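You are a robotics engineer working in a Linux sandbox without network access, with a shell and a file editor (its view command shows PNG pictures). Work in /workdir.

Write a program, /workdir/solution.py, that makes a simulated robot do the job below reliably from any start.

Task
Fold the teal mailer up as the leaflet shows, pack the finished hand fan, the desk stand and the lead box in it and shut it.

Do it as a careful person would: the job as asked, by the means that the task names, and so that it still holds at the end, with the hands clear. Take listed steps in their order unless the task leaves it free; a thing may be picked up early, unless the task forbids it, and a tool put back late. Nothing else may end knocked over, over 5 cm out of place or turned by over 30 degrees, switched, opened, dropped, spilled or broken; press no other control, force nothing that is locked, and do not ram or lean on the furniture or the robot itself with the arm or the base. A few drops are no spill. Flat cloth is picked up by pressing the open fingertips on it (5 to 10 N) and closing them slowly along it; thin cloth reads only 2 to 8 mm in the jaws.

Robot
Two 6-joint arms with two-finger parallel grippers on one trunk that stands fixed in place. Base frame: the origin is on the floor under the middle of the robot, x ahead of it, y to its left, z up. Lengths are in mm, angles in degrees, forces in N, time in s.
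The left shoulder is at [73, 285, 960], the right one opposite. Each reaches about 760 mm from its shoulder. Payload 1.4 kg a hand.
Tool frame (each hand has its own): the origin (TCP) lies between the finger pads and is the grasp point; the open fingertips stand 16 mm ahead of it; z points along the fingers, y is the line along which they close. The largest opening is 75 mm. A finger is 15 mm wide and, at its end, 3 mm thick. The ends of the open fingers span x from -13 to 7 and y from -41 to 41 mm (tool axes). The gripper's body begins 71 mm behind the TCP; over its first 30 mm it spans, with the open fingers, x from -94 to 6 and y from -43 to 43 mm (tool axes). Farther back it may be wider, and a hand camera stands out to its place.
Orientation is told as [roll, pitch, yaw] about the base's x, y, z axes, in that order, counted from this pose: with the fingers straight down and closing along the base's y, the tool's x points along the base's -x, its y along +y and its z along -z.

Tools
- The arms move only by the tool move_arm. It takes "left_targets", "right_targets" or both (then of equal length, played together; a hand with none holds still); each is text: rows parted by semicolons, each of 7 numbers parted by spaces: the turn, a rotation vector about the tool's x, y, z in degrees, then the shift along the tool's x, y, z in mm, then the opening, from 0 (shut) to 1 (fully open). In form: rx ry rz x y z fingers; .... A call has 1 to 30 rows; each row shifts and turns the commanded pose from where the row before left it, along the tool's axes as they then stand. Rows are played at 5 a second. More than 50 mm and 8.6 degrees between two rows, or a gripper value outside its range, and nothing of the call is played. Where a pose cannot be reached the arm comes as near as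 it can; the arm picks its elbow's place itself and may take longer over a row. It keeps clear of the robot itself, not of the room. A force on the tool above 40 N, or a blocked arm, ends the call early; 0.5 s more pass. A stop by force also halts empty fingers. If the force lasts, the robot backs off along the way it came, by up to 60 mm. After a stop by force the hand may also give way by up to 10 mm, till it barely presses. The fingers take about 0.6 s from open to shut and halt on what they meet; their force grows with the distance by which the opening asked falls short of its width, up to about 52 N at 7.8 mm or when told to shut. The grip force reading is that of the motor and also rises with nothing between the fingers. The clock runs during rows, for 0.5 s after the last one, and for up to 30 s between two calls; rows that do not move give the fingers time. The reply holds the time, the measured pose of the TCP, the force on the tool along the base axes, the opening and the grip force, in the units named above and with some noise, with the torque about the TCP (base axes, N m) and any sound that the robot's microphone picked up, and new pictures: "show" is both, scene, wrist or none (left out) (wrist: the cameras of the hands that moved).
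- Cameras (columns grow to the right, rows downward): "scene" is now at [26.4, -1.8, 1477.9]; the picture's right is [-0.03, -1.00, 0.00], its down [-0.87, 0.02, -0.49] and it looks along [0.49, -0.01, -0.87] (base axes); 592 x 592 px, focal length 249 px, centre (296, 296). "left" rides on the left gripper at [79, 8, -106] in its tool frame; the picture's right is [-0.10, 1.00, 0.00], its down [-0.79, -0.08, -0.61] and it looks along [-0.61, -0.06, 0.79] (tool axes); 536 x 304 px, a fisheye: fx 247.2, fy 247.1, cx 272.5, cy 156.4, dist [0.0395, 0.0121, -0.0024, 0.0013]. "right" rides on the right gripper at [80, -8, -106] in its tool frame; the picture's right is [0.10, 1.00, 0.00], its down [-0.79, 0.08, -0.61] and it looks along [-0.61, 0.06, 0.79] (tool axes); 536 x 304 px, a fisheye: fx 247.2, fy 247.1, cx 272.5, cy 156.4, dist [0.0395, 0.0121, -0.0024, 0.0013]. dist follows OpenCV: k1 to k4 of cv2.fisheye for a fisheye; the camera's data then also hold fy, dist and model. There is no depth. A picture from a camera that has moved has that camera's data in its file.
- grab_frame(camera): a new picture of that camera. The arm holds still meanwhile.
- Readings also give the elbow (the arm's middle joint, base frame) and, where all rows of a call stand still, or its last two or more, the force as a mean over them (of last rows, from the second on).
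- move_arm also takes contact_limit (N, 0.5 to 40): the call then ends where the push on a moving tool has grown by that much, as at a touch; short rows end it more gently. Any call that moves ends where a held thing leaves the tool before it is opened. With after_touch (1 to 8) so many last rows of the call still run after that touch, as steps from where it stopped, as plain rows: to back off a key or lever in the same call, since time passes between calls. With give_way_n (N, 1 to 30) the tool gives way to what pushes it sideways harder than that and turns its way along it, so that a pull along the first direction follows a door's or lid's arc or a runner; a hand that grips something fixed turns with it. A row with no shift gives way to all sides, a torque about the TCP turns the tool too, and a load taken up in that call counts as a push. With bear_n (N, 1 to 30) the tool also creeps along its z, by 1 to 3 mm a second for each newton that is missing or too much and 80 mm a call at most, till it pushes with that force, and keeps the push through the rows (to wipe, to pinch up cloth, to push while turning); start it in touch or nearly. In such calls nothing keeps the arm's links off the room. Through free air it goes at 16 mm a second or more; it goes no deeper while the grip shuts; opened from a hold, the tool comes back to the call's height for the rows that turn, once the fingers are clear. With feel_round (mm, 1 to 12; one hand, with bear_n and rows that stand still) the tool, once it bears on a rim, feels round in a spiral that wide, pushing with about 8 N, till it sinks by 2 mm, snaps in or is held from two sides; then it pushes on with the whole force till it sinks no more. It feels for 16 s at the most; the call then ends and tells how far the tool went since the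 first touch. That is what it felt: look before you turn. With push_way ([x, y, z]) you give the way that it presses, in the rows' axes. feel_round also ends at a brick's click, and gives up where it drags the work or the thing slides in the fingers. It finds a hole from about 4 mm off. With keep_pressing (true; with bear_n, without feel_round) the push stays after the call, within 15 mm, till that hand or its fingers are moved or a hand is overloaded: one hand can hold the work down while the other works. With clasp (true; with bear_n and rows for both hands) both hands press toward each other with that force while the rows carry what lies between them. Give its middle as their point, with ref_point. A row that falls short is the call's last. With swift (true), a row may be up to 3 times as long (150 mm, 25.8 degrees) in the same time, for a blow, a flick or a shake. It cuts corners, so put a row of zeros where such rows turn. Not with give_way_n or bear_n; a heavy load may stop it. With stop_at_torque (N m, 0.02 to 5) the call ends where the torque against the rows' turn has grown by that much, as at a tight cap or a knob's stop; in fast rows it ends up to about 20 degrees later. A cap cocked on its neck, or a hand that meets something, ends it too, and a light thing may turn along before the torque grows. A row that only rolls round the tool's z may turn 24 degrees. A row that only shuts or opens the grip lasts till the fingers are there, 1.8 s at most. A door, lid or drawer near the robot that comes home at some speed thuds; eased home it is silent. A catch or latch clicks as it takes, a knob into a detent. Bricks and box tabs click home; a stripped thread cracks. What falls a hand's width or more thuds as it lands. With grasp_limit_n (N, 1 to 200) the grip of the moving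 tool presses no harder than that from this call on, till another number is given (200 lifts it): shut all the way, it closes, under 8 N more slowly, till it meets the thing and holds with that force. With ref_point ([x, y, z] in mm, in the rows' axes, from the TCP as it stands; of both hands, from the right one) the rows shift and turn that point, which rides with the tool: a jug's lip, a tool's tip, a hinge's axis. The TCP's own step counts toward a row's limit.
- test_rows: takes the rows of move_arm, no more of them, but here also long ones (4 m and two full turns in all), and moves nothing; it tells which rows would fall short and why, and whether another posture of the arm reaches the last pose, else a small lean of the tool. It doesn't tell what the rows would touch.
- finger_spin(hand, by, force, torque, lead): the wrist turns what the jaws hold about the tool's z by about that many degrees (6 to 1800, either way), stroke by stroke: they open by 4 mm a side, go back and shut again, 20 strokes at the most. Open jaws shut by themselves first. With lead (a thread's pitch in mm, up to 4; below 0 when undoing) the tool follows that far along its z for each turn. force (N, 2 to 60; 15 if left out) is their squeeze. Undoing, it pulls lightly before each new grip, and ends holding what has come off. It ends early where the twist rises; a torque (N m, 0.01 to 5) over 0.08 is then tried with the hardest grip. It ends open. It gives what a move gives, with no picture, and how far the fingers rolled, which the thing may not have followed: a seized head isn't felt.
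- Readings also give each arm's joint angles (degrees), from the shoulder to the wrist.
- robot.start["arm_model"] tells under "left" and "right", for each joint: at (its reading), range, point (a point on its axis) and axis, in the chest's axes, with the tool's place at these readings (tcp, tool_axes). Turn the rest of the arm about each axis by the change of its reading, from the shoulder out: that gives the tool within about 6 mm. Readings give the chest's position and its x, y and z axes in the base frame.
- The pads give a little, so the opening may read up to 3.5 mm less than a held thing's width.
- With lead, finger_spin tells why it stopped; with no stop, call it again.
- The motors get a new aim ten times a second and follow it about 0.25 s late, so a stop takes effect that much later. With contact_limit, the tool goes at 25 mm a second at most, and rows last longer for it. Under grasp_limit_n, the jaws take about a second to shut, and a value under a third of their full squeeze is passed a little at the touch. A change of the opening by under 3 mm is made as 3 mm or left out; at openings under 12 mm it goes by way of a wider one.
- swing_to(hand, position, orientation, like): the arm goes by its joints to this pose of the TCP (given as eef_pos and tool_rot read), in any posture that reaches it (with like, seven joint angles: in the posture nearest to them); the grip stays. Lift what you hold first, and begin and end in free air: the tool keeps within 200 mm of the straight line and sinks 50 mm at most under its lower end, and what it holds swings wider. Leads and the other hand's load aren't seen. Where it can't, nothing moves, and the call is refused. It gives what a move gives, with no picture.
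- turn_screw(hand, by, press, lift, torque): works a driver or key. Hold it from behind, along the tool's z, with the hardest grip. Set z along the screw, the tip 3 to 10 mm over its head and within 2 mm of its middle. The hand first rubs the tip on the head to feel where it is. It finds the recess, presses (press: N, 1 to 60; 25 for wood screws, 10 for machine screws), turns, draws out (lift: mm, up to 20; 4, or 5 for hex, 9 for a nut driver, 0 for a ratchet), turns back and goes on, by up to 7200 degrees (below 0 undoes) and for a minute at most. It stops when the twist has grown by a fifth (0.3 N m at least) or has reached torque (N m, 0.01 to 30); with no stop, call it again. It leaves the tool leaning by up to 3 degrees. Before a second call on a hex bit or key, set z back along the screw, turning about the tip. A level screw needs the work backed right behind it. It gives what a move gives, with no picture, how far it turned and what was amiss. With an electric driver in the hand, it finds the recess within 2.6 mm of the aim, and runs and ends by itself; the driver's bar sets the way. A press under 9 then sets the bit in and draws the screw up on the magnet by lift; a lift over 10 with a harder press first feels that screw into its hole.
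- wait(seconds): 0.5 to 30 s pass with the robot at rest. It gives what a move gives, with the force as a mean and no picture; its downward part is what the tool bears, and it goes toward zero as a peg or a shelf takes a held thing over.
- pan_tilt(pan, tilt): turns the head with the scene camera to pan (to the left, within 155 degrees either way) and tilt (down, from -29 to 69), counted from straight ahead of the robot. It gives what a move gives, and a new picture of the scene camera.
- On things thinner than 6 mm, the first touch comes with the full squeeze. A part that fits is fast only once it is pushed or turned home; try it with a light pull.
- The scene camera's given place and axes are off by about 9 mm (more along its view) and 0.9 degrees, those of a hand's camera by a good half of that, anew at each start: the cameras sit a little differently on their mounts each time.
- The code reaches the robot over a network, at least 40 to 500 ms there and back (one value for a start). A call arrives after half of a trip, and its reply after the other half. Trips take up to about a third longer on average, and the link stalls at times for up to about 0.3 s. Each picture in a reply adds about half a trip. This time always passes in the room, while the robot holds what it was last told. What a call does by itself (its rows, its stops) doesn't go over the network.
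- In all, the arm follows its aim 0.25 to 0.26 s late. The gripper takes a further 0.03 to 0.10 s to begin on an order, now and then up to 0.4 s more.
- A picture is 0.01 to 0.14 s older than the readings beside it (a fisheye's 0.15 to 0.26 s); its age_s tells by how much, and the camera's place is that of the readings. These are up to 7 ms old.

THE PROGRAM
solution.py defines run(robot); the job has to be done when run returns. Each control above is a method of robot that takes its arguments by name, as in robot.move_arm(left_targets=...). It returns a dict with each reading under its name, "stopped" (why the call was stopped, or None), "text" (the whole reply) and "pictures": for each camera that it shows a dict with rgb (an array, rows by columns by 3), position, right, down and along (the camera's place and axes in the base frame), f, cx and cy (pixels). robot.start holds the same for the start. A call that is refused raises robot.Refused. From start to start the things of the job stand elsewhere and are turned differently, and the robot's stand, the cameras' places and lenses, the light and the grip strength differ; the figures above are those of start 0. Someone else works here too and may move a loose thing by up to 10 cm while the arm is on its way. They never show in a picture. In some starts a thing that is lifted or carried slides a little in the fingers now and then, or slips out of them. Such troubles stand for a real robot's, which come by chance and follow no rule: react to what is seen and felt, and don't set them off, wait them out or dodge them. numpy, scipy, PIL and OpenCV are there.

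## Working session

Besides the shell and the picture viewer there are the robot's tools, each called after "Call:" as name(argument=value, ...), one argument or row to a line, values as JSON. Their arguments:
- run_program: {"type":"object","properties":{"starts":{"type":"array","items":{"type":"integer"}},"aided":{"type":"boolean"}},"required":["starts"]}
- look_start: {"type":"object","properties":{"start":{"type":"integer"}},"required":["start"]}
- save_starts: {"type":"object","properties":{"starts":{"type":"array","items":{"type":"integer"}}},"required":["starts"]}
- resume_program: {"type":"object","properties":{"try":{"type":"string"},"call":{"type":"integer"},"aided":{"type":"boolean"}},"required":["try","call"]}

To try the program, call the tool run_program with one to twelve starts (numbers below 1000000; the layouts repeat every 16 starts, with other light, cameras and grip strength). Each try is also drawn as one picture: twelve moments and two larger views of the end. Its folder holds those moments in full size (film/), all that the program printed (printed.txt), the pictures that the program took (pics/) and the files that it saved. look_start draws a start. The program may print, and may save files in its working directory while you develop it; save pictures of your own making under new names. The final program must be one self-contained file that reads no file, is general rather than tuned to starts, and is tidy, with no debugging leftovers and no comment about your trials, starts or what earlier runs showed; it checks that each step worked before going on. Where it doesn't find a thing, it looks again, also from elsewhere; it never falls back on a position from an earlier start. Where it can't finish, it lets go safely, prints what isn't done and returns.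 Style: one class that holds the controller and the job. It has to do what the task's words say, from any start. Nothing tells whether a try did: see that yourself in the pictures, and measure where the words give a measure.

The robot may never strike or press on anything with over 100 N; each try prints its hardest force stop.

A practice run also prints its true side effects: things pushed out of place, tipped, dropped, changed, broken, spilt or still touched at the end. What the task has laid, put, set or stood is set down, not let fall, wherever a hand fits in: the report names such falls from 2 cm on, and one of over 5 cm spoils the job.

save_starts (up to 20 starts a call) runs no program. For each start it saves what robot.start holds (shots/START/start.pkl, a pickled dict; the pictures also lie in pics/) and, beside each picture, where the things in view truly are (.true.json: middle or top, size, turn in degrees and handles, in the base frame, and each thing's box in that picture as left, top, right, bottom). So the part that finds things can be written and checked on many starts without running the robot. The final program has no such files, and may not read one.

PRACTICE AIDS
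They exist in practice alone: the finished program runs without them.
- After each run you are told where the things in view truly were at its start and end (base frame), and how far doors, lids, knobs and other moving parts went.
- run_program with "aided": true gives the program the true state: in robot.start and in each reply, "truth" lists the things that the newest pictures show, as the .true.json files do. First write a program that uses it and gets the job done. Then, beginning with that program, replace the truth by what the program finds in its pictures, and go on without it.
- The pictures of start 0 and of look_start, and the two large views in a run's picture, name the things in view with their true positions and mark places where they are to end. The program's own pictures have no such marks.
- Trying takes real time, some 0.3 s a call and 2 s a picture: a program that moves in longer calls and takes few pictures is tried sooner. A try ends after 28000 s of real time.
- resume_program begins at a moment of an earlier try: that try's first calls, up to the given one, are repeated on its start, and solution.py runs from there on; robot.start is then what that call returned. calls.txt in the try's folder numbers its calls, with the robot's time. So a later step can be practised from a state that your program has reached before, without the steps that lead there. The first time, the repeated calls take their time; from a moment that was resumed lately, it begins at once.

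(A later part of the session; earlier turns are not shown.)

View /workdir/view/all0.png

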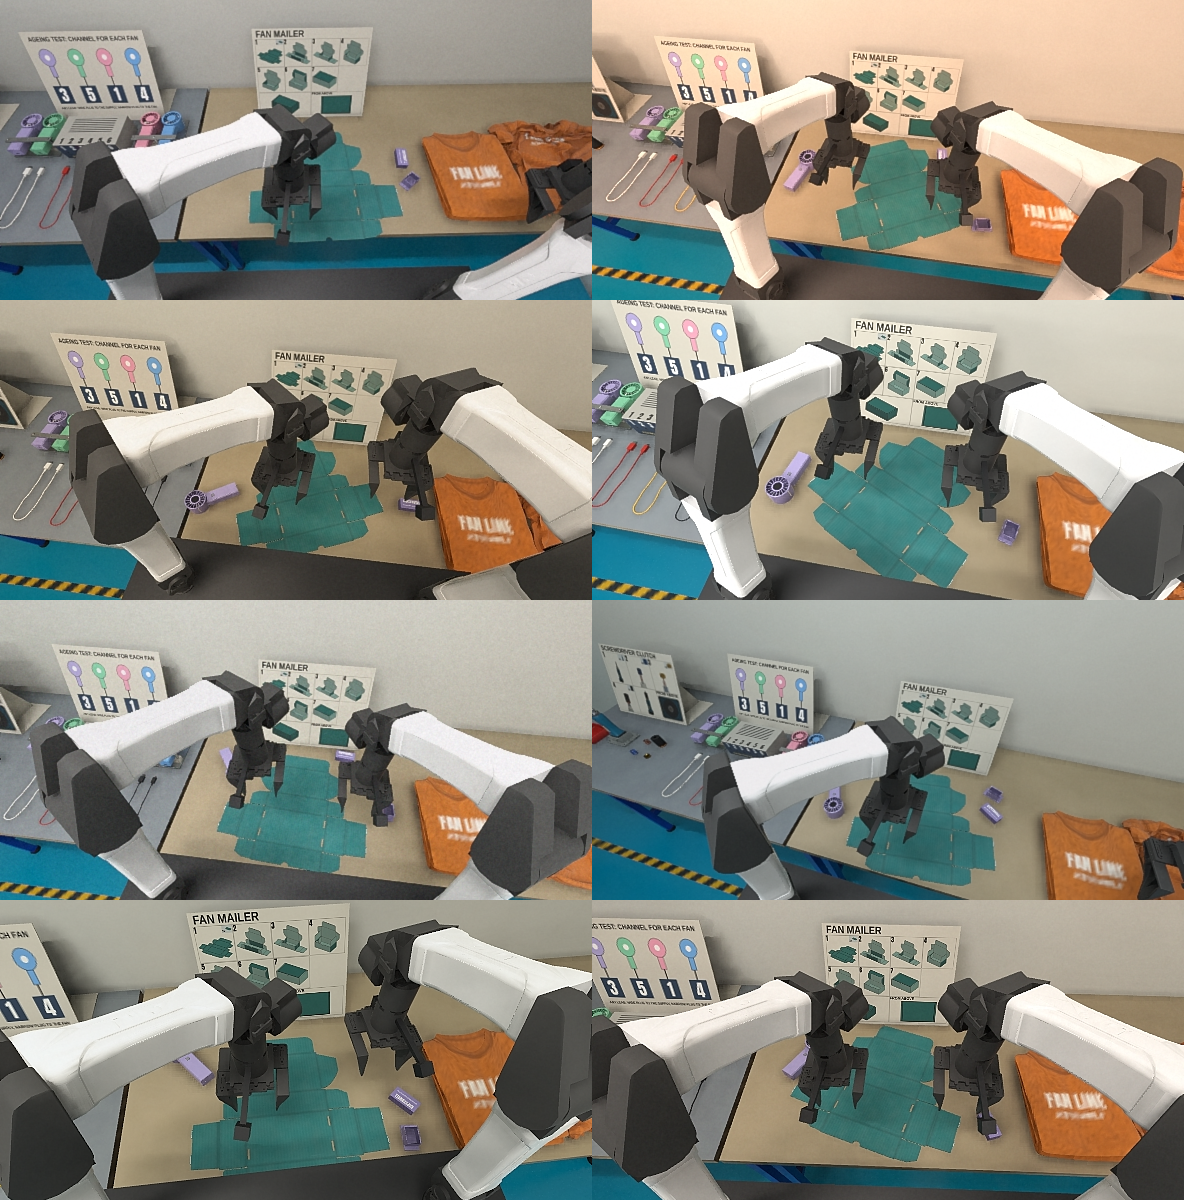

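View /workdir/view/leaf.png

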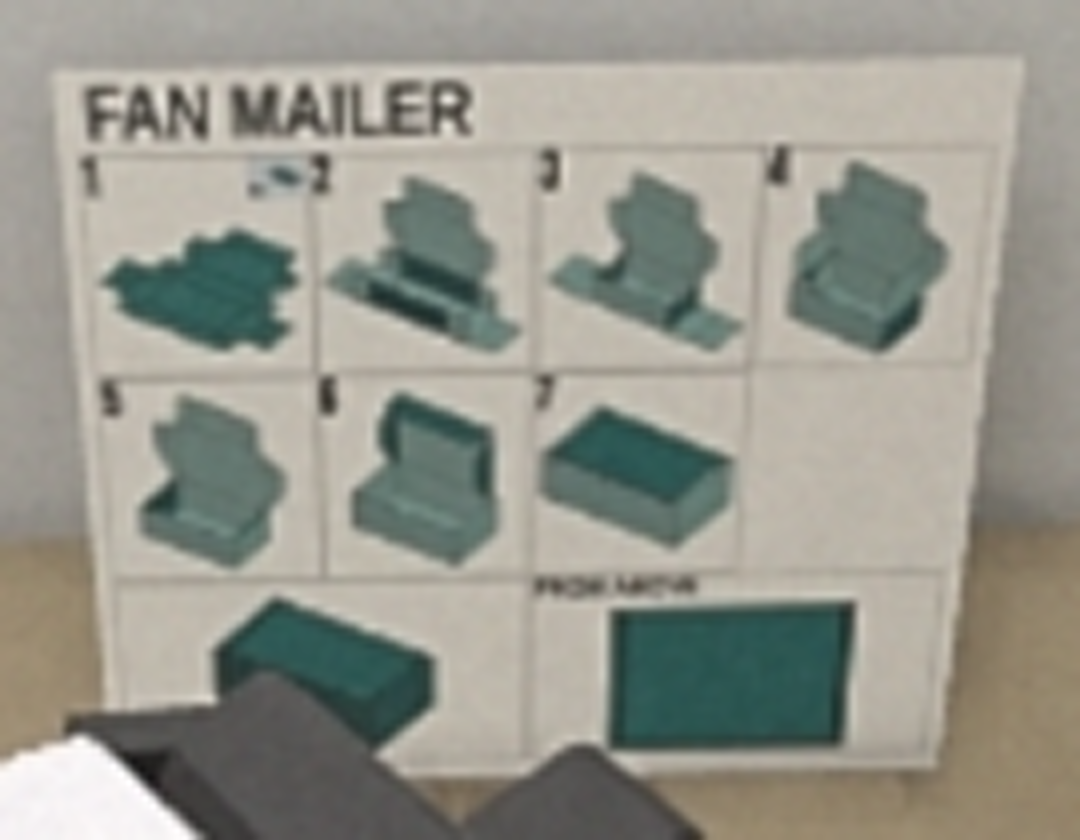

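```bash
cd /workdir && cat > dev/kin.py <<'E'
import numpy as np, pickle
from scipy.spatial.transform import Rotation as Rot
np.set_printoptions(precision=2,suppress=True,linewidth=160)
st=pickle.load(open('/workdir/shots/0/start.pkl','rb'))
def fk(m,q,frames=False):
    R=np.eye(3);p=np.zeros(3);out=[]
    for i in range(7):
        a=np.array(m['axis'][i]);c=np.array(m['point'][i])
        if np.linalg.norm(a)<.5: continue
        a=a/np.linalg.norm(a)
        out.append((R@c+p,R@a))
        Ri=Rot.from_rotvec(a*np.radians(q[i]-m['at'][i])).as_matrix()
        p=R@(c-Ri@c)+p;R=R@Ri
    T=(R@np.array(m['tcp'])+p,R@np.array(m['tool_axes']).T)
    return (T,out) if frames else T
if __name__=='__main__':
  for s in (0,1,2):
    st=pickle.load(open(f'/workdir/shots/{s}/start.pkl','rb'))
    for h in ('left','right'):
        m=st['arm_model'][h]
        T,o=fk(m,[0,0,0,90,0,90,0],True)
        print(h,T[0],T[1].T.ravel())
        for x in o: print('   ',x)
E
python3 dev/kin.py; python3 -c "
import pickle
for s in range(16):
    d=pickle.load(open(f'/workdir/shots/{s}/start.pkl','rb'))
    print(s,[(c,p['f'],p['cx'],p['cy'],p['rgb'].shape,p.get('dist')) for c,p in d['pictures'].items() if c!='right'])
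"
```

```text
left [565.38 299.96 280.06] [-0.  0. -1. -0.  1.  0.  1.  0. -0.]
    (array([ 60. , 300. , -40.9]), array([ 0.,  0., -1.]))
    (array([ 79.98, 299.99,   0.  ]), array([0., 1., 0.]))
    (array([ 79.96, 299.95, 264.01]), array([ 0.,  1., -0.]))
    (array([325.03, 299.94, 324.03]), array([ 0.,  1., -0.]))
    (array([399.05, 299.99, 363.51]), array([-0., -0.,  1.]))
    (array([434.33, 299.98, 324.05]), array([-1., -0.,  0.]))
right [ 565.27 -300.07  279.96] [-0. -0. -1.  0.  1. -0.  1. -0.  0.]
    (array([  60. , -300. ,  -40.9]), array([0., 0., 1.]))
    (array([  80.01, -300.  ,    0.  ]), array([0., 1., 0.]))
    (array([  80.03, -300.01,  263.97]), array([ 0.,  1., -0.]))
    (array([ 324.98, -299.97,  324.03]), array([ 0.,  1., -0.]))
    (array([ 399.01, -300.02,  363.47]), array([-0.,  0., -1.]))
    (array([ 434.29, -299.99,  324.03]), array([ 1., -0.,  0.]))
left [565.31 299.98 279.86] [-0. -0. -1. -0.  1. -0.  1.  0. -0.]
    (array([ 60. , 300. , -40.9]), array([ 0.,  0., -1.]))
    (array([ 80.05, 299.95,   0.  ]), array([-0.,  1.,  0.]))
    (array([ 80.03, 300.02, 264.  ]), array([-0.,  1., -0.]))
    (array([325.02, 300.01, 323.91]), array([-0.,  1., -0.]))
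    (array([398.97, 300.01, 363.38]), array([0., 0., 1.]))
    (array([434.32, 300.04, 323.86]), array([-1., -0.,  0.]))
right [ 565.32 -300.08  279.89] [-0.  0. -1.  0.  1.  0.  1. -0. -0.]
    (array([  60. , -300. ,  -40.9]), array([0., 0., 1.]))
    (array([  80.  , -299.99,   -0.  ]), array([0., 1., 0.]))
    (array([  80.03, -300.02,  263.98]), array([0., 1., 0.]))
    (array([ 325.07, -299.97,  323.96]), array([0., 1., 0.]))
    (array([ 398.98, -300.01,  363.46]), array([-0.,  0., -1.]))
    (array([ 434.27, -300.01,  323.88]), array([ 1., -0., -0.]))
left [565.34 299.97 279.96] [ 0. -0. -1. -0.  1. -0.  1. -0.  0.]
    (array([ 60. , 300. , -40.9]), array([ 0.,  0., -1.]))
    (array([ 79.96, 299.96,   0.  ]), array([0., 1., 0.]))
    (array([ 79.96, 299.99, 264.05]), array([0., 1., 0.]))
    (array([324.99, 299.98, 324.01]), array([0., 1., 0.]))
    (array([399.02, 300.05, 363.51]), array([-0.,  0.,  1.]))
    (array([434.29, 300.05, 324.02]), array([-1.,  0., -0.]))
right [ 565.32 -299.96  279.96] [-0. -0. -1. -0.  1.  0.  1. -0. -0.]
    (array([  60. , -300. ,  -40.9]), array([0., 0., 1.]))
    (array([  79.96, -299.94,    0.  ]), array([0., 1., 0.]))
    (array([  79.99, -300.  ,  263.98]), array([ 0.,  1., -0.]))
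    (array([ 325.03, -299.95,  324.03]), array([0., 1., 0.]))
    (array([ 399.1 , -300.03,  363.48]), array([-0.,  0., -1.]))
    (array([ 434.33, -300.03,  323.96]), array([ 1., -0., -0.]))
0 [('scene', 248.6, 296.0, 296.0, (592, 592, 3), None), ('left', 247.2, 272.5, 156.4, (304, 536, 3), array([ 0.0395,  0.0121, -0.0024,  0.0013]))]
1 [('scene', 232.8, 296.0, 296.0, (592, 592, 3), None), ('left', 247.2, 272.5, 156.4, (304, 536, 3), array([ 0.0395,  0.0121, -0.0024,  0.0013]))]
2 [('scene', 228.9, 296.0, 296.0, (592, 592, 3), None), ('left', 247.2, 272.5, 156.4, (304, 536, 3), array([ 0.0395,  0.0121, -0.0024,  0.0013]))]
3 [('scene', 280.8, 296.0, 296.0, (592, 592, 3), None), ('left', 247.2, 272.5, 156.4, (304, 536, 3), array([ 0.0395,  0.0121, -0.0024,  0.0013]))]
4 [('scene', 230.7, 296.0, 296.0, (592, 592, 3), None), ('left', 247.2, 272.5, 156.4, (304, 536, 3), array([ 0.0395,  0.0121, -0.0024,  0.0013]))]
5 [('scene', 236.7, 296.0, 296.0, (592, 592, 3), None), ('left', 247.2, 272.5, 156.4, (304, 536, 3), array([ 0.0395,  0.0121, -0.0024,  0.0013]))]
6 [('scene', 295.2, 296.0, 296.0, (592, 592, 3), None), ('left', 247.2, 272.5, 156.4, (304, 536, 3), array([ 0.0395,  0.0121, -0.0024,  0.0013]))]
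7 [('scene', 279.2, 296.0, 296.0, (592, 592, 3), None), ('left', 247.2, 272.5, 156.4, (304, 536, 3), array([ 0.0395,  0.0121, -0.0024,  0.0013]))]
8 [('scene', 255.4, 296.0, 296.0, (592, 592, 3), None), ('left', 247.2, 272.5, 156.4, (304, 536, 3), array([ 0.0395,  0.0121, -0.0024,  0.0013]))]
9 [('scene', 293.6, 296.0, 296.0, (592, 592, 3), None), ('left', 247.2, 272.5, 156.4, (304, 536, 3), array([ 0.0395,  0.0121, -0.0024,  0.0013]))]
10 [('scene', 304.2, 296.0, 296.0, (592, 592, 3), None), ('left', 247.2, 272.5, 156.4, (304, 536, 3), array([ 0.0395,  0.0121, -0.0024,  0.0013]))]
11 [('scene', 302.7, 296.0, 296.0, (592, 592, 3), None), ('left', 247.2, 272.5, 156.4, (304, 536, 3), array([ 0.0395,  0.0121, -0.0024,  0.0013]))]
12 [('scene', 256.2, 296.0, 296.0, (592, 592, 3), None), ('left', 247.2, 272.5, 156.4, (304, 536, 3), array([ 0.0395,  0.0121, -0.0024,  0.0013]))]
13 [('scene', 242.9, 296.0, 296.0, (592, 592, 3), None), ('left', 247.2, 272.5, 156.4, (304, 536, 3), array([ 0.0395,  0.0121, -0.0024,  0.0013]))]
14 [('scene', 244.1, 296.0, 296.0, (592, 592, 3), None), ('left', 247.2, 272.5, 156.4, (304, 536, 3), array([ 0.0395,  0.0121, -0.0024,  0.0013]))]
15 [('scene', 306.0, 296.0, 296.0, (592, 592, 3), None), ('left', 247.2, 272.5, 156.4, (304, 536, 3), array([ 0.0395,  0.0121, -0.0024,  0.0013]))]
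```

```bash
cd /workdir && cat > dev/base.py <<'E'
import json, math, pickle
import numpy as np, cv2
from scipy.spatial.transform import Rotation as Rot
np.set_printoptions(precision=1, suppress=True, linewidth=160)
DOWN = np.diag([-1.0, 1.0, -1.0])
def rpy2R(rpy): return Rot.from_euler('xyz', rpy, degrees=True).as_matrix() @ DOWN
def R2rpy(R): return Rot.from_matrix(R @ DOWN).as_euler('xyz', degrees=True)
def rot(axis, deg): 
    a=np.array(axis,float); return Rot.from_rotvec(a/np.linalg.norm(a) * math.radians(deg)).as_matrix()
def unit(v): v=np.array(v,float); return v/np.linalg.norm(v)
def tool(z, x):
    z=unit(z); x=np.array(x,float); x=unit(x-z*(x@z)); return np.column_stack([x,np.cross(z,x),z])
LIM=np.array([[-148,173],[-88,118],[2,175],[-88,88],[2,178],[-118,118]],float)
def ik(hand,p,R):
    s=1 if hand=='left' else -1
    W=np.array(p)-166.3*R[:,2]-44*R[:,0]-[60,300*s,960]
    yaw=math.atan2(W[1],W[0])
    e=np.array([math.cos(yaw),math.sin(yaw),0]); n=np.array([-e[1],e[0],0])
    z=R[:,2]
    pitch=math.atan2(-z[2],z@e)
    side=math.asin(np.clip(z@n,-1,1))
    d=e*math.cos(pitch)-np.array([0,0,1])*math.sin(pitch)
    up=np.cross(d,n)
    P=W-74*d
    r=P@e-20;h=P[2]
    L1=264;L2=math.hypot(245,60);D=math.hypot(r,h)
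    if D>=L1+L2 or D<=L1-L2: return None
    a1=math.atan2(h,r)+math.acos((L1*L1+D*D-L2*L2)/(2*L1*D))
    a2=math.atan2(h-L1*math.sin(a1),r-L1*math.cos(a1))-math.atan2(60,245)
    q2=90-math.degrees(a1);q3=90-math.degrees(a2)-q2;q4=math.degrees(pitch+a2)
    x0=-up;y0=np.cross(z,x0)
    roll=math.degrees(math.atan2(R[:,0]@y0,R[:,0]@x0))
    return np.array([-s*math.degrees(yaw),q2,q3,(q4+180)%360-180,90+s*math.degrees(side),-s*roll])
def margin(hand,p,R):
    q=ik(hand,p,R)
    if q is None: return -99
    return float(np.min(np.minimum(q-LIM[:,0],LIM[:,1]-q)))
E
cat > dev/t_ik.py <<'E'
import sys; sys.path.insert(0,'dev')
from base import *
from kin import fk,st
rng=np.random.default_rng(0)
for h in('left','right'):
  for i in range(4):
    q=np.array([rng.uniform(-60,60),rng.uniform(0,70),0,rng.uniform(40,120),rng.uniform(-60,60),rng.uniform(40,140),rng.uniform(-100,100)])
    p,R=fk(st['arm_model'][h],q)
    print(q,ik(h,p+[0,0,960],R))
  print(ik(h,st[h+'_eef_pos'],rpy2R(st[h+'_tool_rot'])),st[h+'_joint angles'])
E
python3 dev/t_ik.py
```

```text
[ 16.44  18.89   0.    43.28 -58.02 121.33  82.55] [ 16.43  18.91  43.21 -57.97 121.33  82.56]
[ 12.8   51.06   0.    83.49  52.21 121.59 -99.45] [ 12.8   51.08  83.49  52.2  121.59 -99.45]
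[ 42.89   2.35   0.    98.37 -38.92 126.32   8.29] [ 42.89   2.37  98.34 -38.9  126.33   8.29]
[-24.03  29.59   0.    42.27 -45.09 107.06  29.44] [-24.03  29.62  42.18 -45.03 107.07  29.44]
[48.65 25.42 79.72 74.53 90.37 47.95] [48.6, 25.4, 0.0, 79.8, 74.5, 90.3, 47.9]
[ 13.85  26.86   0.   119.78  57.7  108.55  30.09] [ 13.85  26.84 119.78  57.71 108.55  30.1 ]
[ 22.61  27.22   0.    50.81  26.58  92.54 -37.95] [ 22.6   27.2   50.84  26.56  92.53 -37.95]
[ -1.7   62.26   0.   114.72 -17.06  97.15 -35.63] [ -1.71  62.26 114.72 -17.06  97.15 -35.63]
[11.32 23.65  0.   71.33 46.83 62.72 24.64] [11.31 23.63 71.37 46.82 62.72 24.64]
[-51.69  22.08  84.86  72.44  90.5  -51.  ] [-51.7, 22.1, 0.0, 84.9, 72.4, 90.5, -51.0]
```

```bash
cd /workdir && cat > dev/ctl.py <<'E'
HANDS=('left','right')
class Ctl:
    def __init__(s, robot):
        s.robot=robot; s.r=robot.start; s.n=0
        s.cmd={h:s.pose(h) for h in HANDS}
        s.grip={h:min(1,s.r[h+'_opening']/75) for h in HANDS}
        s.truth={}
        s.take(s.r)
    def pose(s,h): return np.array(s.r[h+'_eef_pos'],float), rpy2R(s.r[h+'_tool_rot'])
    def take(s,r):
        if 'left_eef_pos' in r: s.r=r
        tr=r.get('truth')
        if tr:
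            if isinstance(tr,dict): tr=tr.get('things',tr)
            for t in tr: s.truth[t['name'].replace('teal mailer ','')]=dict(t,t=r.get('t'))
        return r
    def rows(s,h,way,n_per):
        p,R=s.cmd[h]; g=s.grip[h]; out=[]
        for (p1,R1,g1),n in zip(way,n_per):
            p0,R0,g0=p,R,g
            if p1 is None: p1=p0
            if R1 is None: R1=R0
            if g1 is None: g1=g0
            w=Rot.from_matrix(R0.T@R1).as_rotvec()
            for i in range(1,n+1):
                pi=p0+(np.array(p1)-p0)*i/n; Ri=R0@Rot.from_rotvec(w*i/n).as_matrix()
                out.append((pi,Ri,g1))
            p,R,g=np.array(p1,float),R1,g1
        return out
    def count(s,h,way,step,turn):
        p,R=s.cmd[h]; ns=[]
        for p1,R1,g in way:
            if p1 is None: p1=p
            if R1 is None: R1=R
            ns.append(max(1,math.ceil(np.linalg.norm(np.array(p1)-p)/step),math.ceil(math.degrees(Rot.from_matrix(R.T@R1).magnitude())/turn)))
            p,R=np.array(p1,float),R1
        return ns
    def move(s,left=None,right=None,step=30,turn=8,show=None,**kw):
        ways={h:w for h,w in (('left',left),('right',right)) if w is not None}
        ns=np.max([s.count(h,w,step,turn) for h,w in ways.items()],axis=0)
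        rows={h:s.rows(h,w,ns) for h,w in ways.items()}
        N=int(sum(ns))
        for a in range(0,N,30):
            args=dict(kw)
            for h in ways:
                p,R=s.cmd[h]; txt=[]
                for p1,R1,g in rows[h][a:a+30]:
                    w=np.degrees(Rot.from_matrix(R.T@R1).as_rotvec()); d=R.T@(p1-p)
                    txt.append(' '.join('%.3f'%v for v in (*w,*d,g))); p,R=p1,R1
                args[h+'_targets']='; '.join(txt); s.cmd[h]=(p,R); s.grip[h]=g
            if show and a+30>=N: args['show']=show
            r=s.take(s.robot.move_arm(**args))
            if r['stopped']:
                print('STOP',r['stopped'])
                for h in ways: s.cmd[h]=s.pose(h)
                break
        return r
    def rep(s,tag='',hs=HANDS):
        for h in hs:
            p,R=s.pose(h)
            print(f"{tag} t={s.r['t']} {h[0]} p={p} err={p-s.cmd[h][0]} rerr={np.degrees(Rot.from_matrix(R@s.cmd[h][1].T).as_rotvec())} F={s.r[h+'_wrist_force']} o={s.r[h+'_opening']} gf={s.r[h+'_grasp_force']}")
    def grab(s,cam):
        return s.take(s.robot.grab_frame(camera=cam))['pictures'][cam]
E
cat > dev/e1.py <<'E'
def run(robot):
    c=Ctl(robot)
    print(robot.start.get('truth'))
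    r=c.move(left=[([250,420,1000],DOWN,1)],right=[([250,-420,1000],DOWN,1)],show='scene'); c.rep('a')
    print(r['text']); print([k for k in r]); print(r.get('truth'))
    r=c.take(robot.pan_tilt(pan=0,tilt=55)); print(r['text'])
    # does a row of zeros keep the command?
    for i in range(3):
        c.move(left=[(None,None,1)]); c.rep('z')
    # leaflet close up with the left camera
    R=tool([1,0,-0.1],[0,0,-1])
    R=tool([0.6,0,-0.8],[0,0,-1])
    print(ik('left',[640,0,900],R))
    c.move(left=[([450,200,1000],R,1),([680,20,930],R,1)],show='both'); c.rep('b')
    c.move(left=[([720,-20,880],R,1)],show='both'); c.rep('b')
    c.move(left=[([450,200,1000],R,1),([400,100,950],DOWN,1)],show='both'); c.rep('b')
    c.move(left=[([420,100,850],DOWN,1)],show='both'); c.rep('b')
    c.move(left=[([560,100,850],DOWN,0)],show='both'); c.rep('b')
    # gripper seen by the other hand and the head
    c.move(left=[([400,100,950],DOWN,1),([330,50,1200],tool([0,-1,0],[-1,0,0]),1)],show='both'); c.rep('b')
    c.move(left=[([330,50,1200],tool([0,-1,0],[-1,0,0]),0)],show='both'); c.rep('b')
    c.move(left=[([330,50,1200],tool([0,-1,0],[-0.4,0,-1]),0)],show='both'); c.rep('b')
    c.move(left=[([330,50,1200],tool([0,-1,0],[-0.4,0,-1]),1)],show='both'); c.rep('b')
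    print(robot.test_rows(left_targets='0 0 0 0 0 900 1')['text'])
E
cat > dev/mk.sh <<'E'
#!/bin/bash
cd /workdir/dev; cat "$@" > /workdir/solution.py
E
chmod +x dev/mk.sh; dev/mk.sh base.py ctl.py e1.py
```

```text
(no output)
```

Call:
run_program(
  starts=[4],
  aided=true,
)

```text
start 4: the program ran to its end; ended at 28 s after 15 calls; force stops 0; side effects: none; picture: runs/002_start4/film.png
truly, at the start (base frame, mm): teal mailer middle [324.0, 43.0, 741.0], turned -94.0 degrees; finished hand fan middle [546.0, 307.0, 762.0], turned 34.0 degrees; teal mailer inside top [328.0, 43.0, 743.0], turned -94.0 degrees; desk stand middle [421.0, -282.0, 753.0], turned 1.0 degrees; lead box middle [651.0, -131.0, 751.0], turned -96.0 degrees; teal mailer right wall top middle [312.0, -138.0, 741.0], turned to 0.0 degrees (shut 90.0, open 0.0); teal mailer right outer wall middle [315.0, -102.0, 741.0], turned to 0.0 degrees (shut 90.0, open 0.0); teal mailer right inner wall middle [310.0, -173.0, 741.0], turned to 0.0 degrees (shut 90.0, open 0.0); teal mailer right front ear middle [220.0, -89.0, 741.0], turned to -0.0 degrees (shut 90.0, open 0.0); teal mailer right back ear middle [410.0, -101.0, 741.0], turned to 0.0 degrees (shut 90.0, open 0.0); teal mailer left outer wall middle [333.0, 189.0, 741.0], turned to 0.0 degrees (shut 90.0, open 0.0); teal mailer left front ear middle [238.0, 188.0, 741.0], turned to -0.0 degrees (shut 90.0, open 0.0); teal mailer front wall middle [228.0, 50.0, 741.0], turned to 0.0 degrees (shut 90.0, open 0.0); teal mailer left wall top middle [335.0, 225.0, 741.0], turned to 0.0 degrees (shut 90.0, open 0.0); teal mailer left back ear middle [428.0, 176.0, 741.0], turned to 0.0 degrees (shut 90.0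, open 0.0); teal mailer back wall middle [420.0, 37.0, 741.0], turned to -0.0 degrees (shut 90.0, open 0.0)
truly, at the end (base frame, mm): teal mailer middle [324.0, 43.0, 741.0], turned -94.0 degrees; finished hand fan middle [546.0, 307.0, 762.0], turned 34.0 degrees; teal mailer inside top [328.0, 43.0, 743.0], turned -94.0 degrees; desk stand middle [421.0, -282.0, 753.0], turned 1.0 degrees; lead box middle [651.0, -131.0, 751.0], turned -96.0 degrees; folded orange t-shirt middle [410.0, -524.0, 769.0], turned -89.0 degrees; folded orange t-shirt middle [416.0, -532.0, 749.0], turned -91.0 degrees; teal mailer left front ear middle [238.0, 188.0, 741.0], turned to -0.0 degrees (shut 90.0, open 0.0); teal mailer left outer wall middle [333.0, 189.0, 741.0], turned to 0.0 degrees (shut 90.0, open 0.0); teal mailer left wall top middle [335.0, 225.0, 741.0], turned to 0.0 degrees (shut 90.0, open 0.0); teal mailer left inner wall middle [338.0, 260.0, 741.0], turned to 0.0 degrees (shut 90.0, open 0.0); teal mailer front wall middle [228.0, 50.0, 741.0], turned to 0.0 degrees (shut 90.0, open 0.0); teal mailer left back ear middle [428.0, 176.0, 741.0], turned to 0.0 degrees (shut 90.0, open 0.0); teal mailer right inner wall middle [310.0, -173.0, 741.0], turned to 0.0 degrees (shut 90.0, open 0.0); teal mailer back wall middle [420.0, 37.0, 741.0], turned to -0.0 degrees (shut 90.0, open 0.0); teal mailer right wall top middle [312.0, -138.0, 741.0], turned to 0.0 degrees (shut 90.0, open 0.0)
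truly, parts that move: teal mailer right wall top turns from 90 (shut) to 0 (open) degrees: 0 at the start, 0 to 0 on the way, 0 at the end; teal mailer right outer wall turns from 90 (shut) to 0 (open) degrees: 0 at the start, 0 to 0 on the way, 0 at the end; teal mailer right inner wall turns from 90 (shut) to 0 (open) degrees: 0 at the start, 0 to 0 on the way, 0 at the end; teal mailer right front ear turns from 90 (shut) to 0 (open) degrees: -0 at the start, -0 to -0 on the way, -0 at the end; teal mailer right back ear turns from 90 (shut) to 0 (open) degrees: 0 at the start, 0 to 0 on the way, 0 at the end; teal mailer left outer wall turns from 90 (shut) to 0 (open) degrees: 0 at the start, 0 to 0 on the way, 0 at the end; teal mailer left front ear turns from 90 (shut) to 0 (open) degrees: -0 at the start, -0 to -0 on the way, -0 at the end; teal mailer front wall turns from 90 (shut) to 0 (open) degrees: 0 at the start, 0 to 0 on the way, 0 at the end
3 -0.2 -0.2] F=[-1.4, 1.1, -0.9] o=75.1 gf=0.0
z t=6.7 l p=[244.8 419.1 998.9] err=[-5.2 -0.9 -1.1] rerr=[0.5 0.3 0.1] F=[-1.1, -1.5, -2.3] o=75.1 gf=0.1
z t=6.7 r p=[ 247.1 -417.9 1000.3] err=[-2.9  2.1  0.3] rerr=[-0.3 -0.2 -0.2] F=[-1.3, 1.1, -1.1] o=75.1 gf=0.1
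None
b t=10.9 l p=[613.6  74.4 961.3] err=[-66.4  54.4  31.3] rerr=[-1.1 -2.  -0.9] F=[-2.5, 1.8, 0.3] o=75.1 gf=0.1
b t=10.9 r p=[ 247.3 -418.1 1000.5] err=[-2.7  1.9  0.5] rerr=[-0.3 -0.3 -0.2] F=[-1.2, 1.1, -0.9] o=75.1 gf=0.0
b t=11.9 l p=[606.   78.1 935.9] err=[-114.    98.1   55.9] rerr=[ 0.7  1.9 -0.7] F=[1.2, -0.4, 0.6] o=75.1 gf=0.1
b t=11.9 r p=[ 247.3 -418.1 1000.5] err=[-2.7  1.9  0.5] rerr=[-0.3 -0.3 -0.2] F=[-1.7, 0.5, -0.9] o=75.1 gf=0.0
b t=16.3 l p=[ 290.7  199.6 1015.1] err=[-109.3   99.6   65.1] rerr=[ 0.7 -1.5 -1.3] F=[-2.1, 1.0, -2.0] o=75.1 gf=0.0
b t=16.3 r p=[ 247.6 -418.2 1000.9] err=[-2.4  1.8  0.9] rerr=[-0.3 -0.3 -0.2] F=[-0.7, 1.0, -1.1] o=75.1 gf=0.1
b t=17.8 l p=[302.5 195.7 925. ] err=[-117.5   95.7   75. ] rerr=[1.  0.3 0.2] F=[0.5, -0.8, 0.6] o=75.1 gf=0.1
b t=17.8 r p=[ 247.7 -418.2 1001. ] err=[-2.3  1.8  1. ] rerr=[-0.3 -0.3 -0.2] F=[-0.8, 0.7, -0.9] o=75.1 gf=0.0
b t=19.6 l p=[452.  192.  921.4] err=[-108.    92.    71.4] rerr=[ 0.1 -2.3  0.6] F=[-3.2, 0.8, -0.6] o=0.0 gf=34.9
b t=19.6 r p=[ 247.7 -418.3 1001.1] err=[-2.3  1.7  1.1] rerr=[-0.3 -0.3 -0.2] F=[-0.5, 1.0, -1.0] o=75.1 gf=0.1
b t=22.4 l p=[ 276.8  187.8 1050.2] err=[ -53.2  137.8 -149.8] rerr=[76.1  1.1  0.2] F=[-0.5, -0.7, -1.7] o=75.1 gf=0.0
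b t=22.4 r p=[ 247.9 -418.4 1001.2] err=[-2.1  1.6  1.2] rerr=[-0.3 -0.4 -0.2] F=[-1.2, 1.7, -0.6] o=75.1 gf=0.0
b t=23.7 l p=[ 275.2  186.6 1052. ] err=[ -54.8  136.6 -148. ] rerr=[75.5  1.1 -0.3] F=[-0.6, -0.6, -1.2] o=0.0 gf=36.2
b t=23.7 r p=[ 247.9 -418.4 1001.2] err=[-2.1  1.6  1.2] rerr=[-0.3 -0.4 -0.2] F=[-0.3, 1.1, -0.9] o=75.1 gf=0.2
b t=26.3 l p=[ 275.1  183.5 1057. ] err=[ -54.9  133.5 -143. ] rerr=[74.1  2.7  2. ] F=[0.3, 0.6, 0.7] o=0.0 gf=37.0
b t=26.3 r p=[ 248.  -418.5 1001.3] err=[-2.   1.5  1.3] rerr=[-0.3 -0.4 -0.2] F=[-0.6, 0.7, -0.7] o=75.1 gf=0.0
b t=27.8 l p=[ 276.   183.3 1057.5] err=[ -54.   133.3 -142.5] rerr=[74.1  0.7  0.4] F=[1.1, 0.3, 0.1] o=75.1 gf=0.1
b t=27.8 r p=[ 248.1 -418.5 1001.3] err=[-1.9  1.5  1.3] rerr=[-0.3 -0.4 -0.2] F=[-0.6, 1.7, -0.8] o=75.1 gf=0.0
left hand would fall short: row 1 (row 1: the arm would meet the robot's body; short by 192.0 mm and 0.0 degrees; no clear posture reaches the last pose from here)
```

```bash
cd /workdir && ls runs/002_start4 runs/002_start4/*/ && cut -c1-600 runs/002_start4/printed.txt | head -60; cat runs/002_start4/calls.txt | cut -c1-200
```

```text
runs/002_start4:
calls.txt
film
film.png
pics
printed.txt
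solution.py

runs/002_start4/film/:
00_0s.png
01_3s.png
02_4s.png
03_11s.png
04_12s.png
05_16s.png
06_20s.png
07_22s.png
08_24s.png
09_26s.png
10_28s.png
11_28s.png

runs/002_start4/pics/:
000_left.json
000_left.png
000_right.json
000_right.png
000_scene.json
000_scene.png
001_scene.json
001_scene.png
002_scene.json
002_scene.png
006_left.json
006_left.png
006_scene.json
006_scene.png
007_left.json
007_left.png
007_scene.json
007_scene.png
008_left.json
008_left.png
008_scene.json
008_scene.png
009_left.json
009_left.png
009_scene.json
009_scene.png
010_left.json
010_left.png
010_scene.json
010_scene.png
011_left.json
011_left.png
011_scene.json
011_scene.png
012_left.json
012_left.png
012_scene.json
012_scene.png
013_left.json
013_left.png
013_scene.json
013_scene.png
014_left.json
014_left.png
014_scene.json
014_scene.png
[{'name': 'teal mailer', 'centre': [324.0, 43.0, 741.0], 'size': [226.0, 128.0, 3.0], 'yaw': -94.0, 'tilt': 0, 'foot_top_z': [740.0, 743.0]}, {'name': 'finished hand fan', 'centre': [546.0, 307.0, 762.0], 'size': [175.0, 70.0, 44.0], 'yaw': 34.0, 'tilt': 0, 'foot_top_z': [740.0, 784.0]}, {'name': 'teal mailer inside', 'top': [328.0, 43.0, 743.0], 'size': [182.0, 101.0], 'yaw': -94.0}, {'name': 'desk stand', 'centre': [421.0, -282.0, 753.0], 'size': [68.0, 38.0, 26.0], 'yaw': 1.0, 'tilt': 0, 'foot_top_z': [740.0, 766.0]}, {'name': 'lead box', 'centre': [651.0, -131.0, 751.0], 'size': [75.0, 36.
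a t=2.8 l p=[244.9 416.9 998.2] err=[-5.1 -3.1 -1.8] rerr=[0.6 0.3 1.7] F=[-1.8, 0.0, -2.2] o=75.1 gf=0.1
a t=2.8 r p=[ 249.1 -416.  1000. ] err=[-0.9  4.   0. ] rerr=[-0.5 -0.7 -1.7] F=[-1.6, 0.9, -1.4] o=75.1 gf=0.0
t: 2.8
left_eef_pos: [244.9, 416.9, 998.2]
left_tool_rot: [0.6, 0.3, 1.7]
left_wrist_force: [-1.8, 0.0, -2.2]
left_moment: [-0.02, 0.02, 0.08]
left_opening: 75.1
left_grasp_force: 0.1
left_joint angles: [-26.9, -3.1, 0.0, 103.5, 79.6, 90.7, -25.2]
left_elbow: [65.0, 303.1, 1224.1]
right_eef_pos: [249.1, -416.0, 1000.0]
right_tool_rot: [-0.5, -0.7, -1.7]
right_wrist_force: [-1.6, 0.9, -1.4]
right_moment: [0.02, -0.02, -0.03]
right_opening: 75.1
right_grasp_force: 0.0
right_joint angles: [-26.7, -3.2, 0.0, 103.0, 79.2, 90.2, -24.9]
right_elbow: [64.9, -302.2, 1223.9]
left joints allow a turn about the tool's z of: [90.0, -160.0]
right joints allow a turn about the tool's z of: [160.0, -90.0]
chest position: [-0.0, -0.0, 960.0]
chest axes: [[1.0, 0.0, 0.0], [0.0, 1.0, 0.0], [0.0, 0.0, 1.0]]
head pan, tilt: [5.8, 60.2]
['stopped', 'text', 't', 'left_eef_pos', 'left_tool_rot', 'left_wrist_force', 'left_moment', 'left_opening', 'left_grasp_force', 'left_joint angles', 'left_elbow', 'right_eef_pos', 'right_tool_rot', 'right_wrist_force', 'right_moment', 'right_opening', 'right_grasp_force', 'right_joint angles', 'right_elbow', "left joints allow a turn about the tool's z of", "right joints allow a turn about the tool's z of", 'chest position', 'chest axes', 'head pan, tilt', 'truth', 'pictures']
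[{'name': 'teal mailer', 'centre': [324.0, 43.0, 741.0], 'size': [226.0, 128.0, 3.0], 'yaw': -94.0, 'tilt': 0, 'foot_top_z': [740.0, 743.0]}, {'name': 'finished hand fan', 'centre': [546.0, 307.0, 762.0], 'size': [175.0, 70.0, 44.0], 'yaw': 34.0, 'tilt': 0, 'foot_top_z': [740.0, 784.0]}, {'name': 'teal mailer inside', 'top': [328.0, 43.0, 743.0], 'size': [182.0, 101.0], 'yaw': -94.0}, {'name': 'desk stand', 'centre': [421.0, -282.0, 753.0], 'size': [68.0, 38.0, 26.0], 'yaw': 1.0, 'tilt': 0, 'foot_top_z': [740.0, 766.0]}, {'name': 'lead box', 'centre': [651.0, -131.0, 751.0], 'size': [75.0, 36.
t: 4.1
left_eef_pos: [244.6, 419.0, 998.7]
left_tool_rot: [0.5, 0.3, 0.1]
left_wrist_force: [-2.1, -0.9, -0.9]
left_moment: [0.02, -0.01, 0.05]
left_opening: 75.1
left_grasp_force: 0.0
left_joint angles: [-27.2, -3.1, 0.0, 103.4, 79.7, 90.6, -27.0]
left_elbow: [65.0, 303.1, 1224.1]
right_eef_pos: [246.9, -417.8, 1000.2]
right_tool_rot: [-0.3, -0.2, -0.2]
right_wrist_force: [-2.1, 0.9, -1.1]
right_moment: [0.0, -0.01, 0.0]
right_opening: 75.1
right_grasp_force: 0.1
right_joint angles: [-26.9, -3.0, 0.0, 102.9, 79.8, 90.2, -26.7]
right_elbow: [65.9, -303.1, 1224.0]
chest position: [-0.0, -0.0, 960.0]
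chest axes: [[1.0, 0.0, 0.0], [0.0, 1.0, 0.0], [0.0, 0.0, 1.0]]
head pan, tilt: [-0.1, 55.0]
z t=5.0 l p=[244.7 419.  998.8] err=[-5.3 -1.  -1.2] rerr=[0.5 0.3 0.1] F=[-1.4, -1.1, -1.4] o=75.1 gf=0.1
z t=5.0 r p=[ 247.  -417.8 1000.2] err=[-3.   2.2  0.2] rerr=[-0.3 -0.2 -0.2] F=[-2.1, 1.0, -1.3] o=75.1 gf=0.1
z t=5.8 l p=[244.8 419.1 998.8] err=[-5.2 -0.9 -1.2] rerr=[0.5 0.3 0.1] F=[-0.5, 0.1, -1.9] o=75.1 gf=0.0
z t=5.8 r p=[ 247.  -417.9 1000.2] err=[-3.   2.1  0.2] rerr=[-0.3 -0.2 -0.2] F=[-1.4, 1.1, -0.9] o=75.1 gf=0.0
z t=6.7 l p=[244.8 419.1 998.9] err=[-5.2 -0.9 -1.1] rerr=[0.5 0.3 0.1] F=[-1.1, -1.5, -2.3] o=75.1 gf=0.1
z t=6.7 r p=[ 247.1 -417.9 1000.3] err=[-2.9  2.1  0.3] rerr=[-0.3 -0.2 -0.2] F=[-1.3, 1.1, -1.1] o=75.1 gf=0.1
None
b t=10.9 l p=[613.6  74.4 961.3] err=[-66.4  54.4  31.3] rerr=[-1.1 -2.  -0.9] F=[-2.5, 1.8, 0.3] o=75.1 gf=0.1
b t=10.9 r p=[ 247.3 -418.1 1000.5] err=[-2.7  1.9  0.5] rerr=[-0.3 -0.3 -0.2] F=[-1.2, 1.1, -0.9] o=75.1 gf=0.0
b t=11.9 l p=[606.   78.1 935.9] err=[-114.    98.1   55.9] rerr=[ 0.7  1.9 -0.7] F=[1.2, -0.4, 0.6] o=75.1 gf=0.1
b t=11.9 r p=[ 247.3 -418.1 1000.5] err=[-2.7  1.9  0.5] rerr=[-0.3 -0.3 -0.2] F=[-1.7, 0.5, -0.9] o=75.1 gf=0.0
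b t=16.3 l p=[ 290.7  199.6 1015.1] err=[-109.3   99.6   65.1] rerr=[ 0.7 -1.5 -1.3] F=[-2.1, 1.0, -2.0] o=75.1 gf=0.0
b t=16.3 r p=[ 247.6 -418.2 1000.9] err=[-2.4  1.8  0.9] rerr=[-0.3 -0.3 -0.2] F=[-0.7, 1.0, -1.1] o=75.1 gf=0.1
1 2.8 s move_arm
2 4.1 s pan_tilt
3 5.0 s move_arm
4 5.8 s move_arm
5 6.7 s move_arm
6 10.9 s move_arm
7 11.9 s move_arm
8 16.3 s move_arm
9 17.8 s move_arm
10 19.6 s move_arm
11 22.4 s move_arm
12 23.7 s move_arm
13 26.3 s move_arm
14 27.8 s move_arm
15 28.1 s test_rows
```

View /workdir/runs/002_start4/film.png

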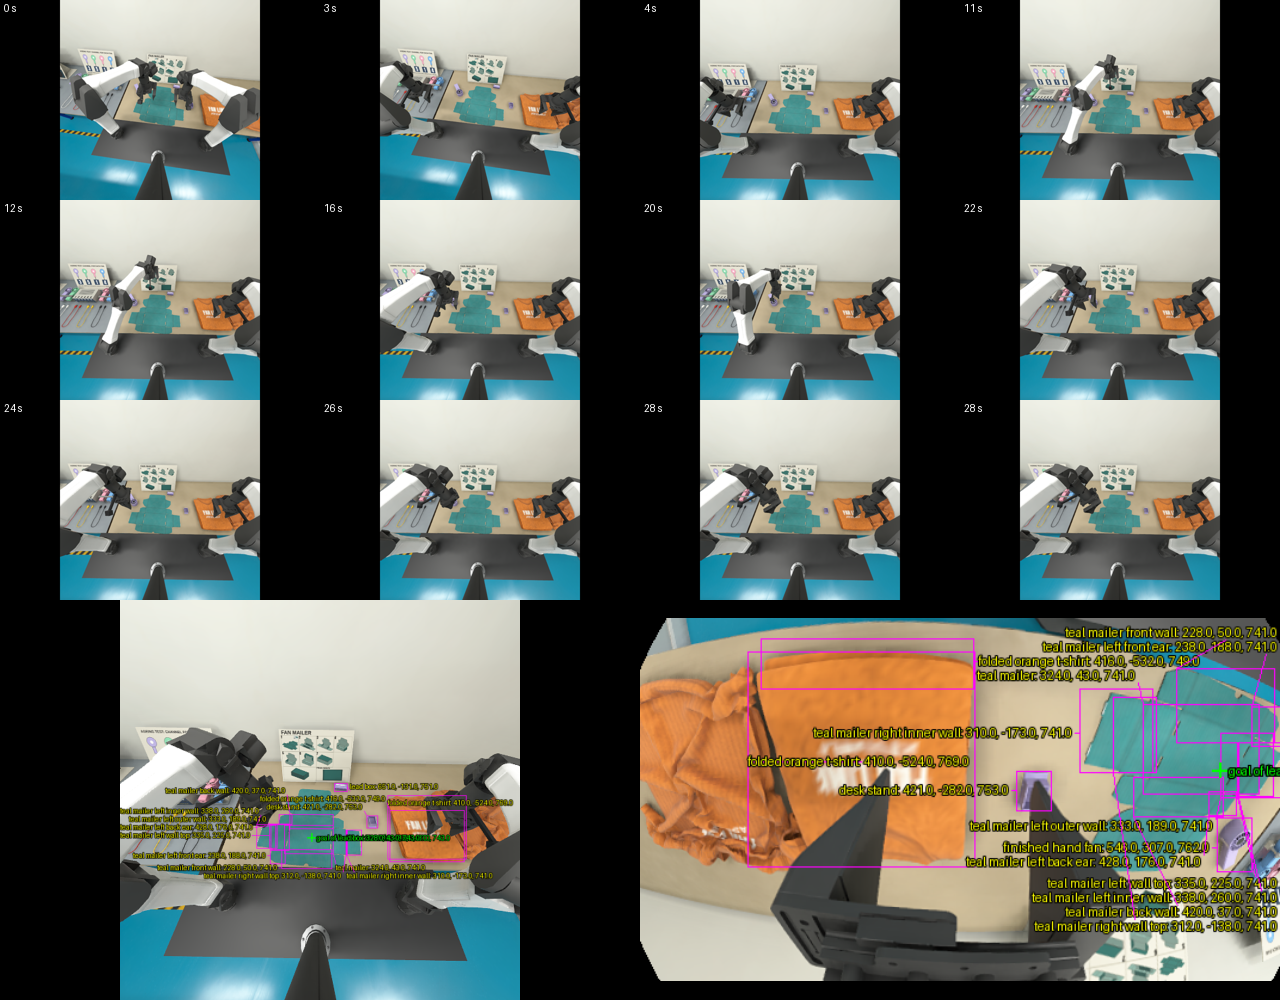

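```bash
cd /workdir && python3 -c "
import cv2,numpy as np
d='runs/002_start4/pics/'
ims=[cv2.rotate(cv2.imread(d+f'{n:03d}_left.png'),cv2.ROTATE_180) for n in (7,8,9,10)]
cv2.imwrite('view/a.png',np.vstack([np.hstack(ims[:2]),np.hstack(ims[2:])]))
im=cv2.imread(d+'002_scene.png')
cv2.imwrite('view/b.png',cv2.resize(im[150:400,150:450],None,fx=4,fy=4,interpolation=cv2.INTER_CUBIC))
"
```

```text
(no output)
```

View /workdir/view/a.png

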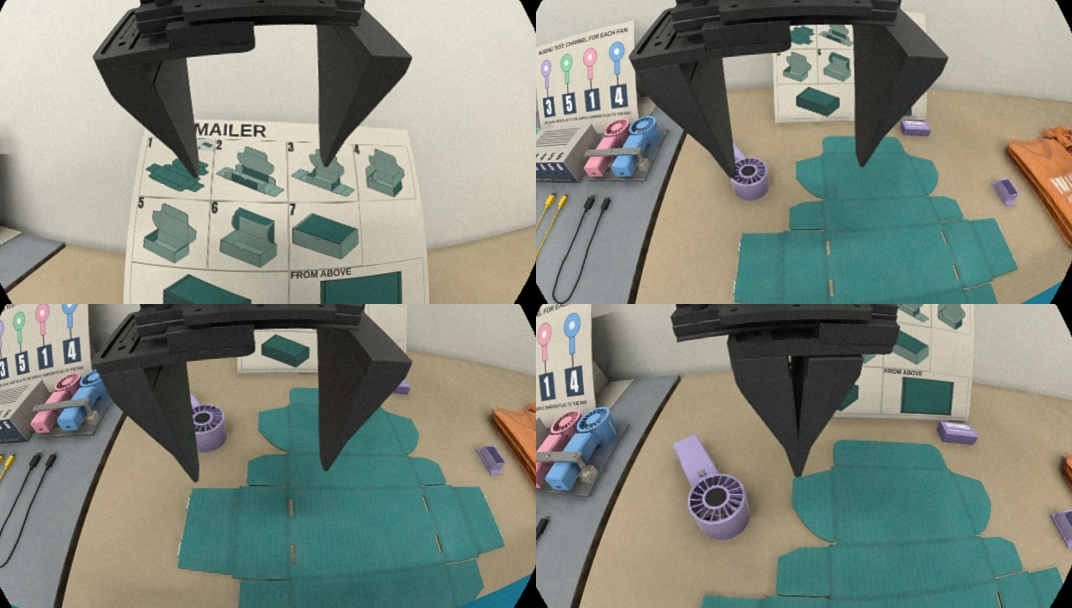

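View /workdir/view/b.png

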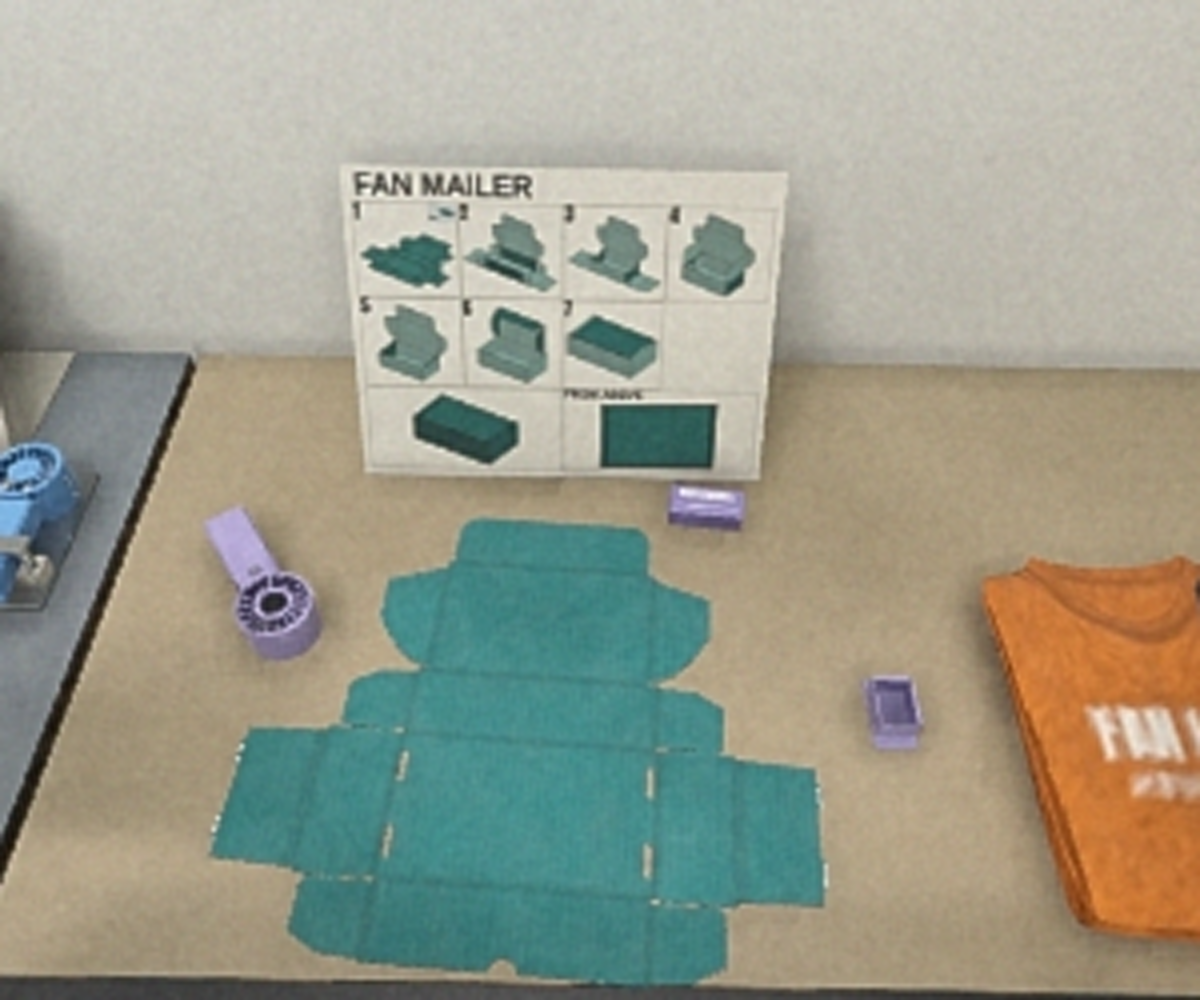

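```bash
cd /workdir && cat > dev/vis.py <<'E'
import json,cv2,numpy as np
def load(path):
    d=json.load(open(path+'.json')); d={k:(np.array(v) if isinstance(v,list) else v) for k,v in d.items()}
    d['rgb']=cv2.imread(path+'.png')[...,::-1].copy(); return d
def proj(c,P):
    d=np.asarray(P,float)-c['position']; x=d@c['right'];y=d@c['down'];z=d@c['along']
    if 'dist' in c:
        r=np.hypot(x,y)+1e-9; t=np.arctan2(r,z);k=c['dist']; td=t*(1+k[0]*t**2+k[1]*t**4+k[2]*t**6+k[3]*t**8)
        return np.stack([c['cx']+c['f']*td*x/r,c['cy']+c['fy']*td*y/r],-1)
    return np.stack([c['cx']+c['f']*x/z,c['cy']+c['f']*y/z],-1)
def rect(c,o,yaw,X=(-160,350),Y=(-290,290),z=742,k=2):
    a=np.radians(yaw); ex=np.array([np.cos(a),np.sin(a),0]);ey=np.array([-np.sin(a),np.cos(a),0])
    xs=np.arange(X[1],X[0],-1/k);ys=np.arange(Y[1],Y[0],-1/k)
    P=np.array([o[0],o[1],z])+xs[:,None,None]*ex+ys[None,:,None]*ey
    uv=(proj(c,P)-0.5).astype(np.float32)
    return cv2.remap(c['rgb'],uv[...,0],uv[...,1],cv2.INTER_CUBIC)
def grid(im,X=(-160,350),Y=(-290,290),k=2,d=50):
    im=np.ascontiguousarray(im)
    for x in range(int(np.ceil(X[0]/d)*d),X[1],d):
        r=int((X[1]-x)*k); im[r,::4]=(255,255,0); cv2.putText(im,str(x),(2,r-2),0,0.4,(255,0,0))
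    for y in range(int(np.ceil(Y[0]/d)*d),Y[1],d):
        r=int((Y[1]-y)*k); im[::4,min(r,im.shape[1]-1)]=(255,255,0); cv2.putText(im,str(y),(r+2,12),0,0.4,(255,0,0))
    return im
E
python3 -c "
import sys; sys.path.insert(0,'dev')
from vis import *
c=load('runs/002_start4/pics/002_scene')
cv2.imwrite('view/a.png',grid(rect(c,(324,43),-4))[...,::-1])
im=cv2.rotate(cv2.imread('runs/002_start4/pics/007_left.png'),cv2.ROTATE_180)
cv2.imwrite('view/b.png',cv2.resize(im[120:304,120:430],None,fx=4,fy=4,interpolation=cv2.INTER_CUBIC))
"
```

```text
(no output)
```

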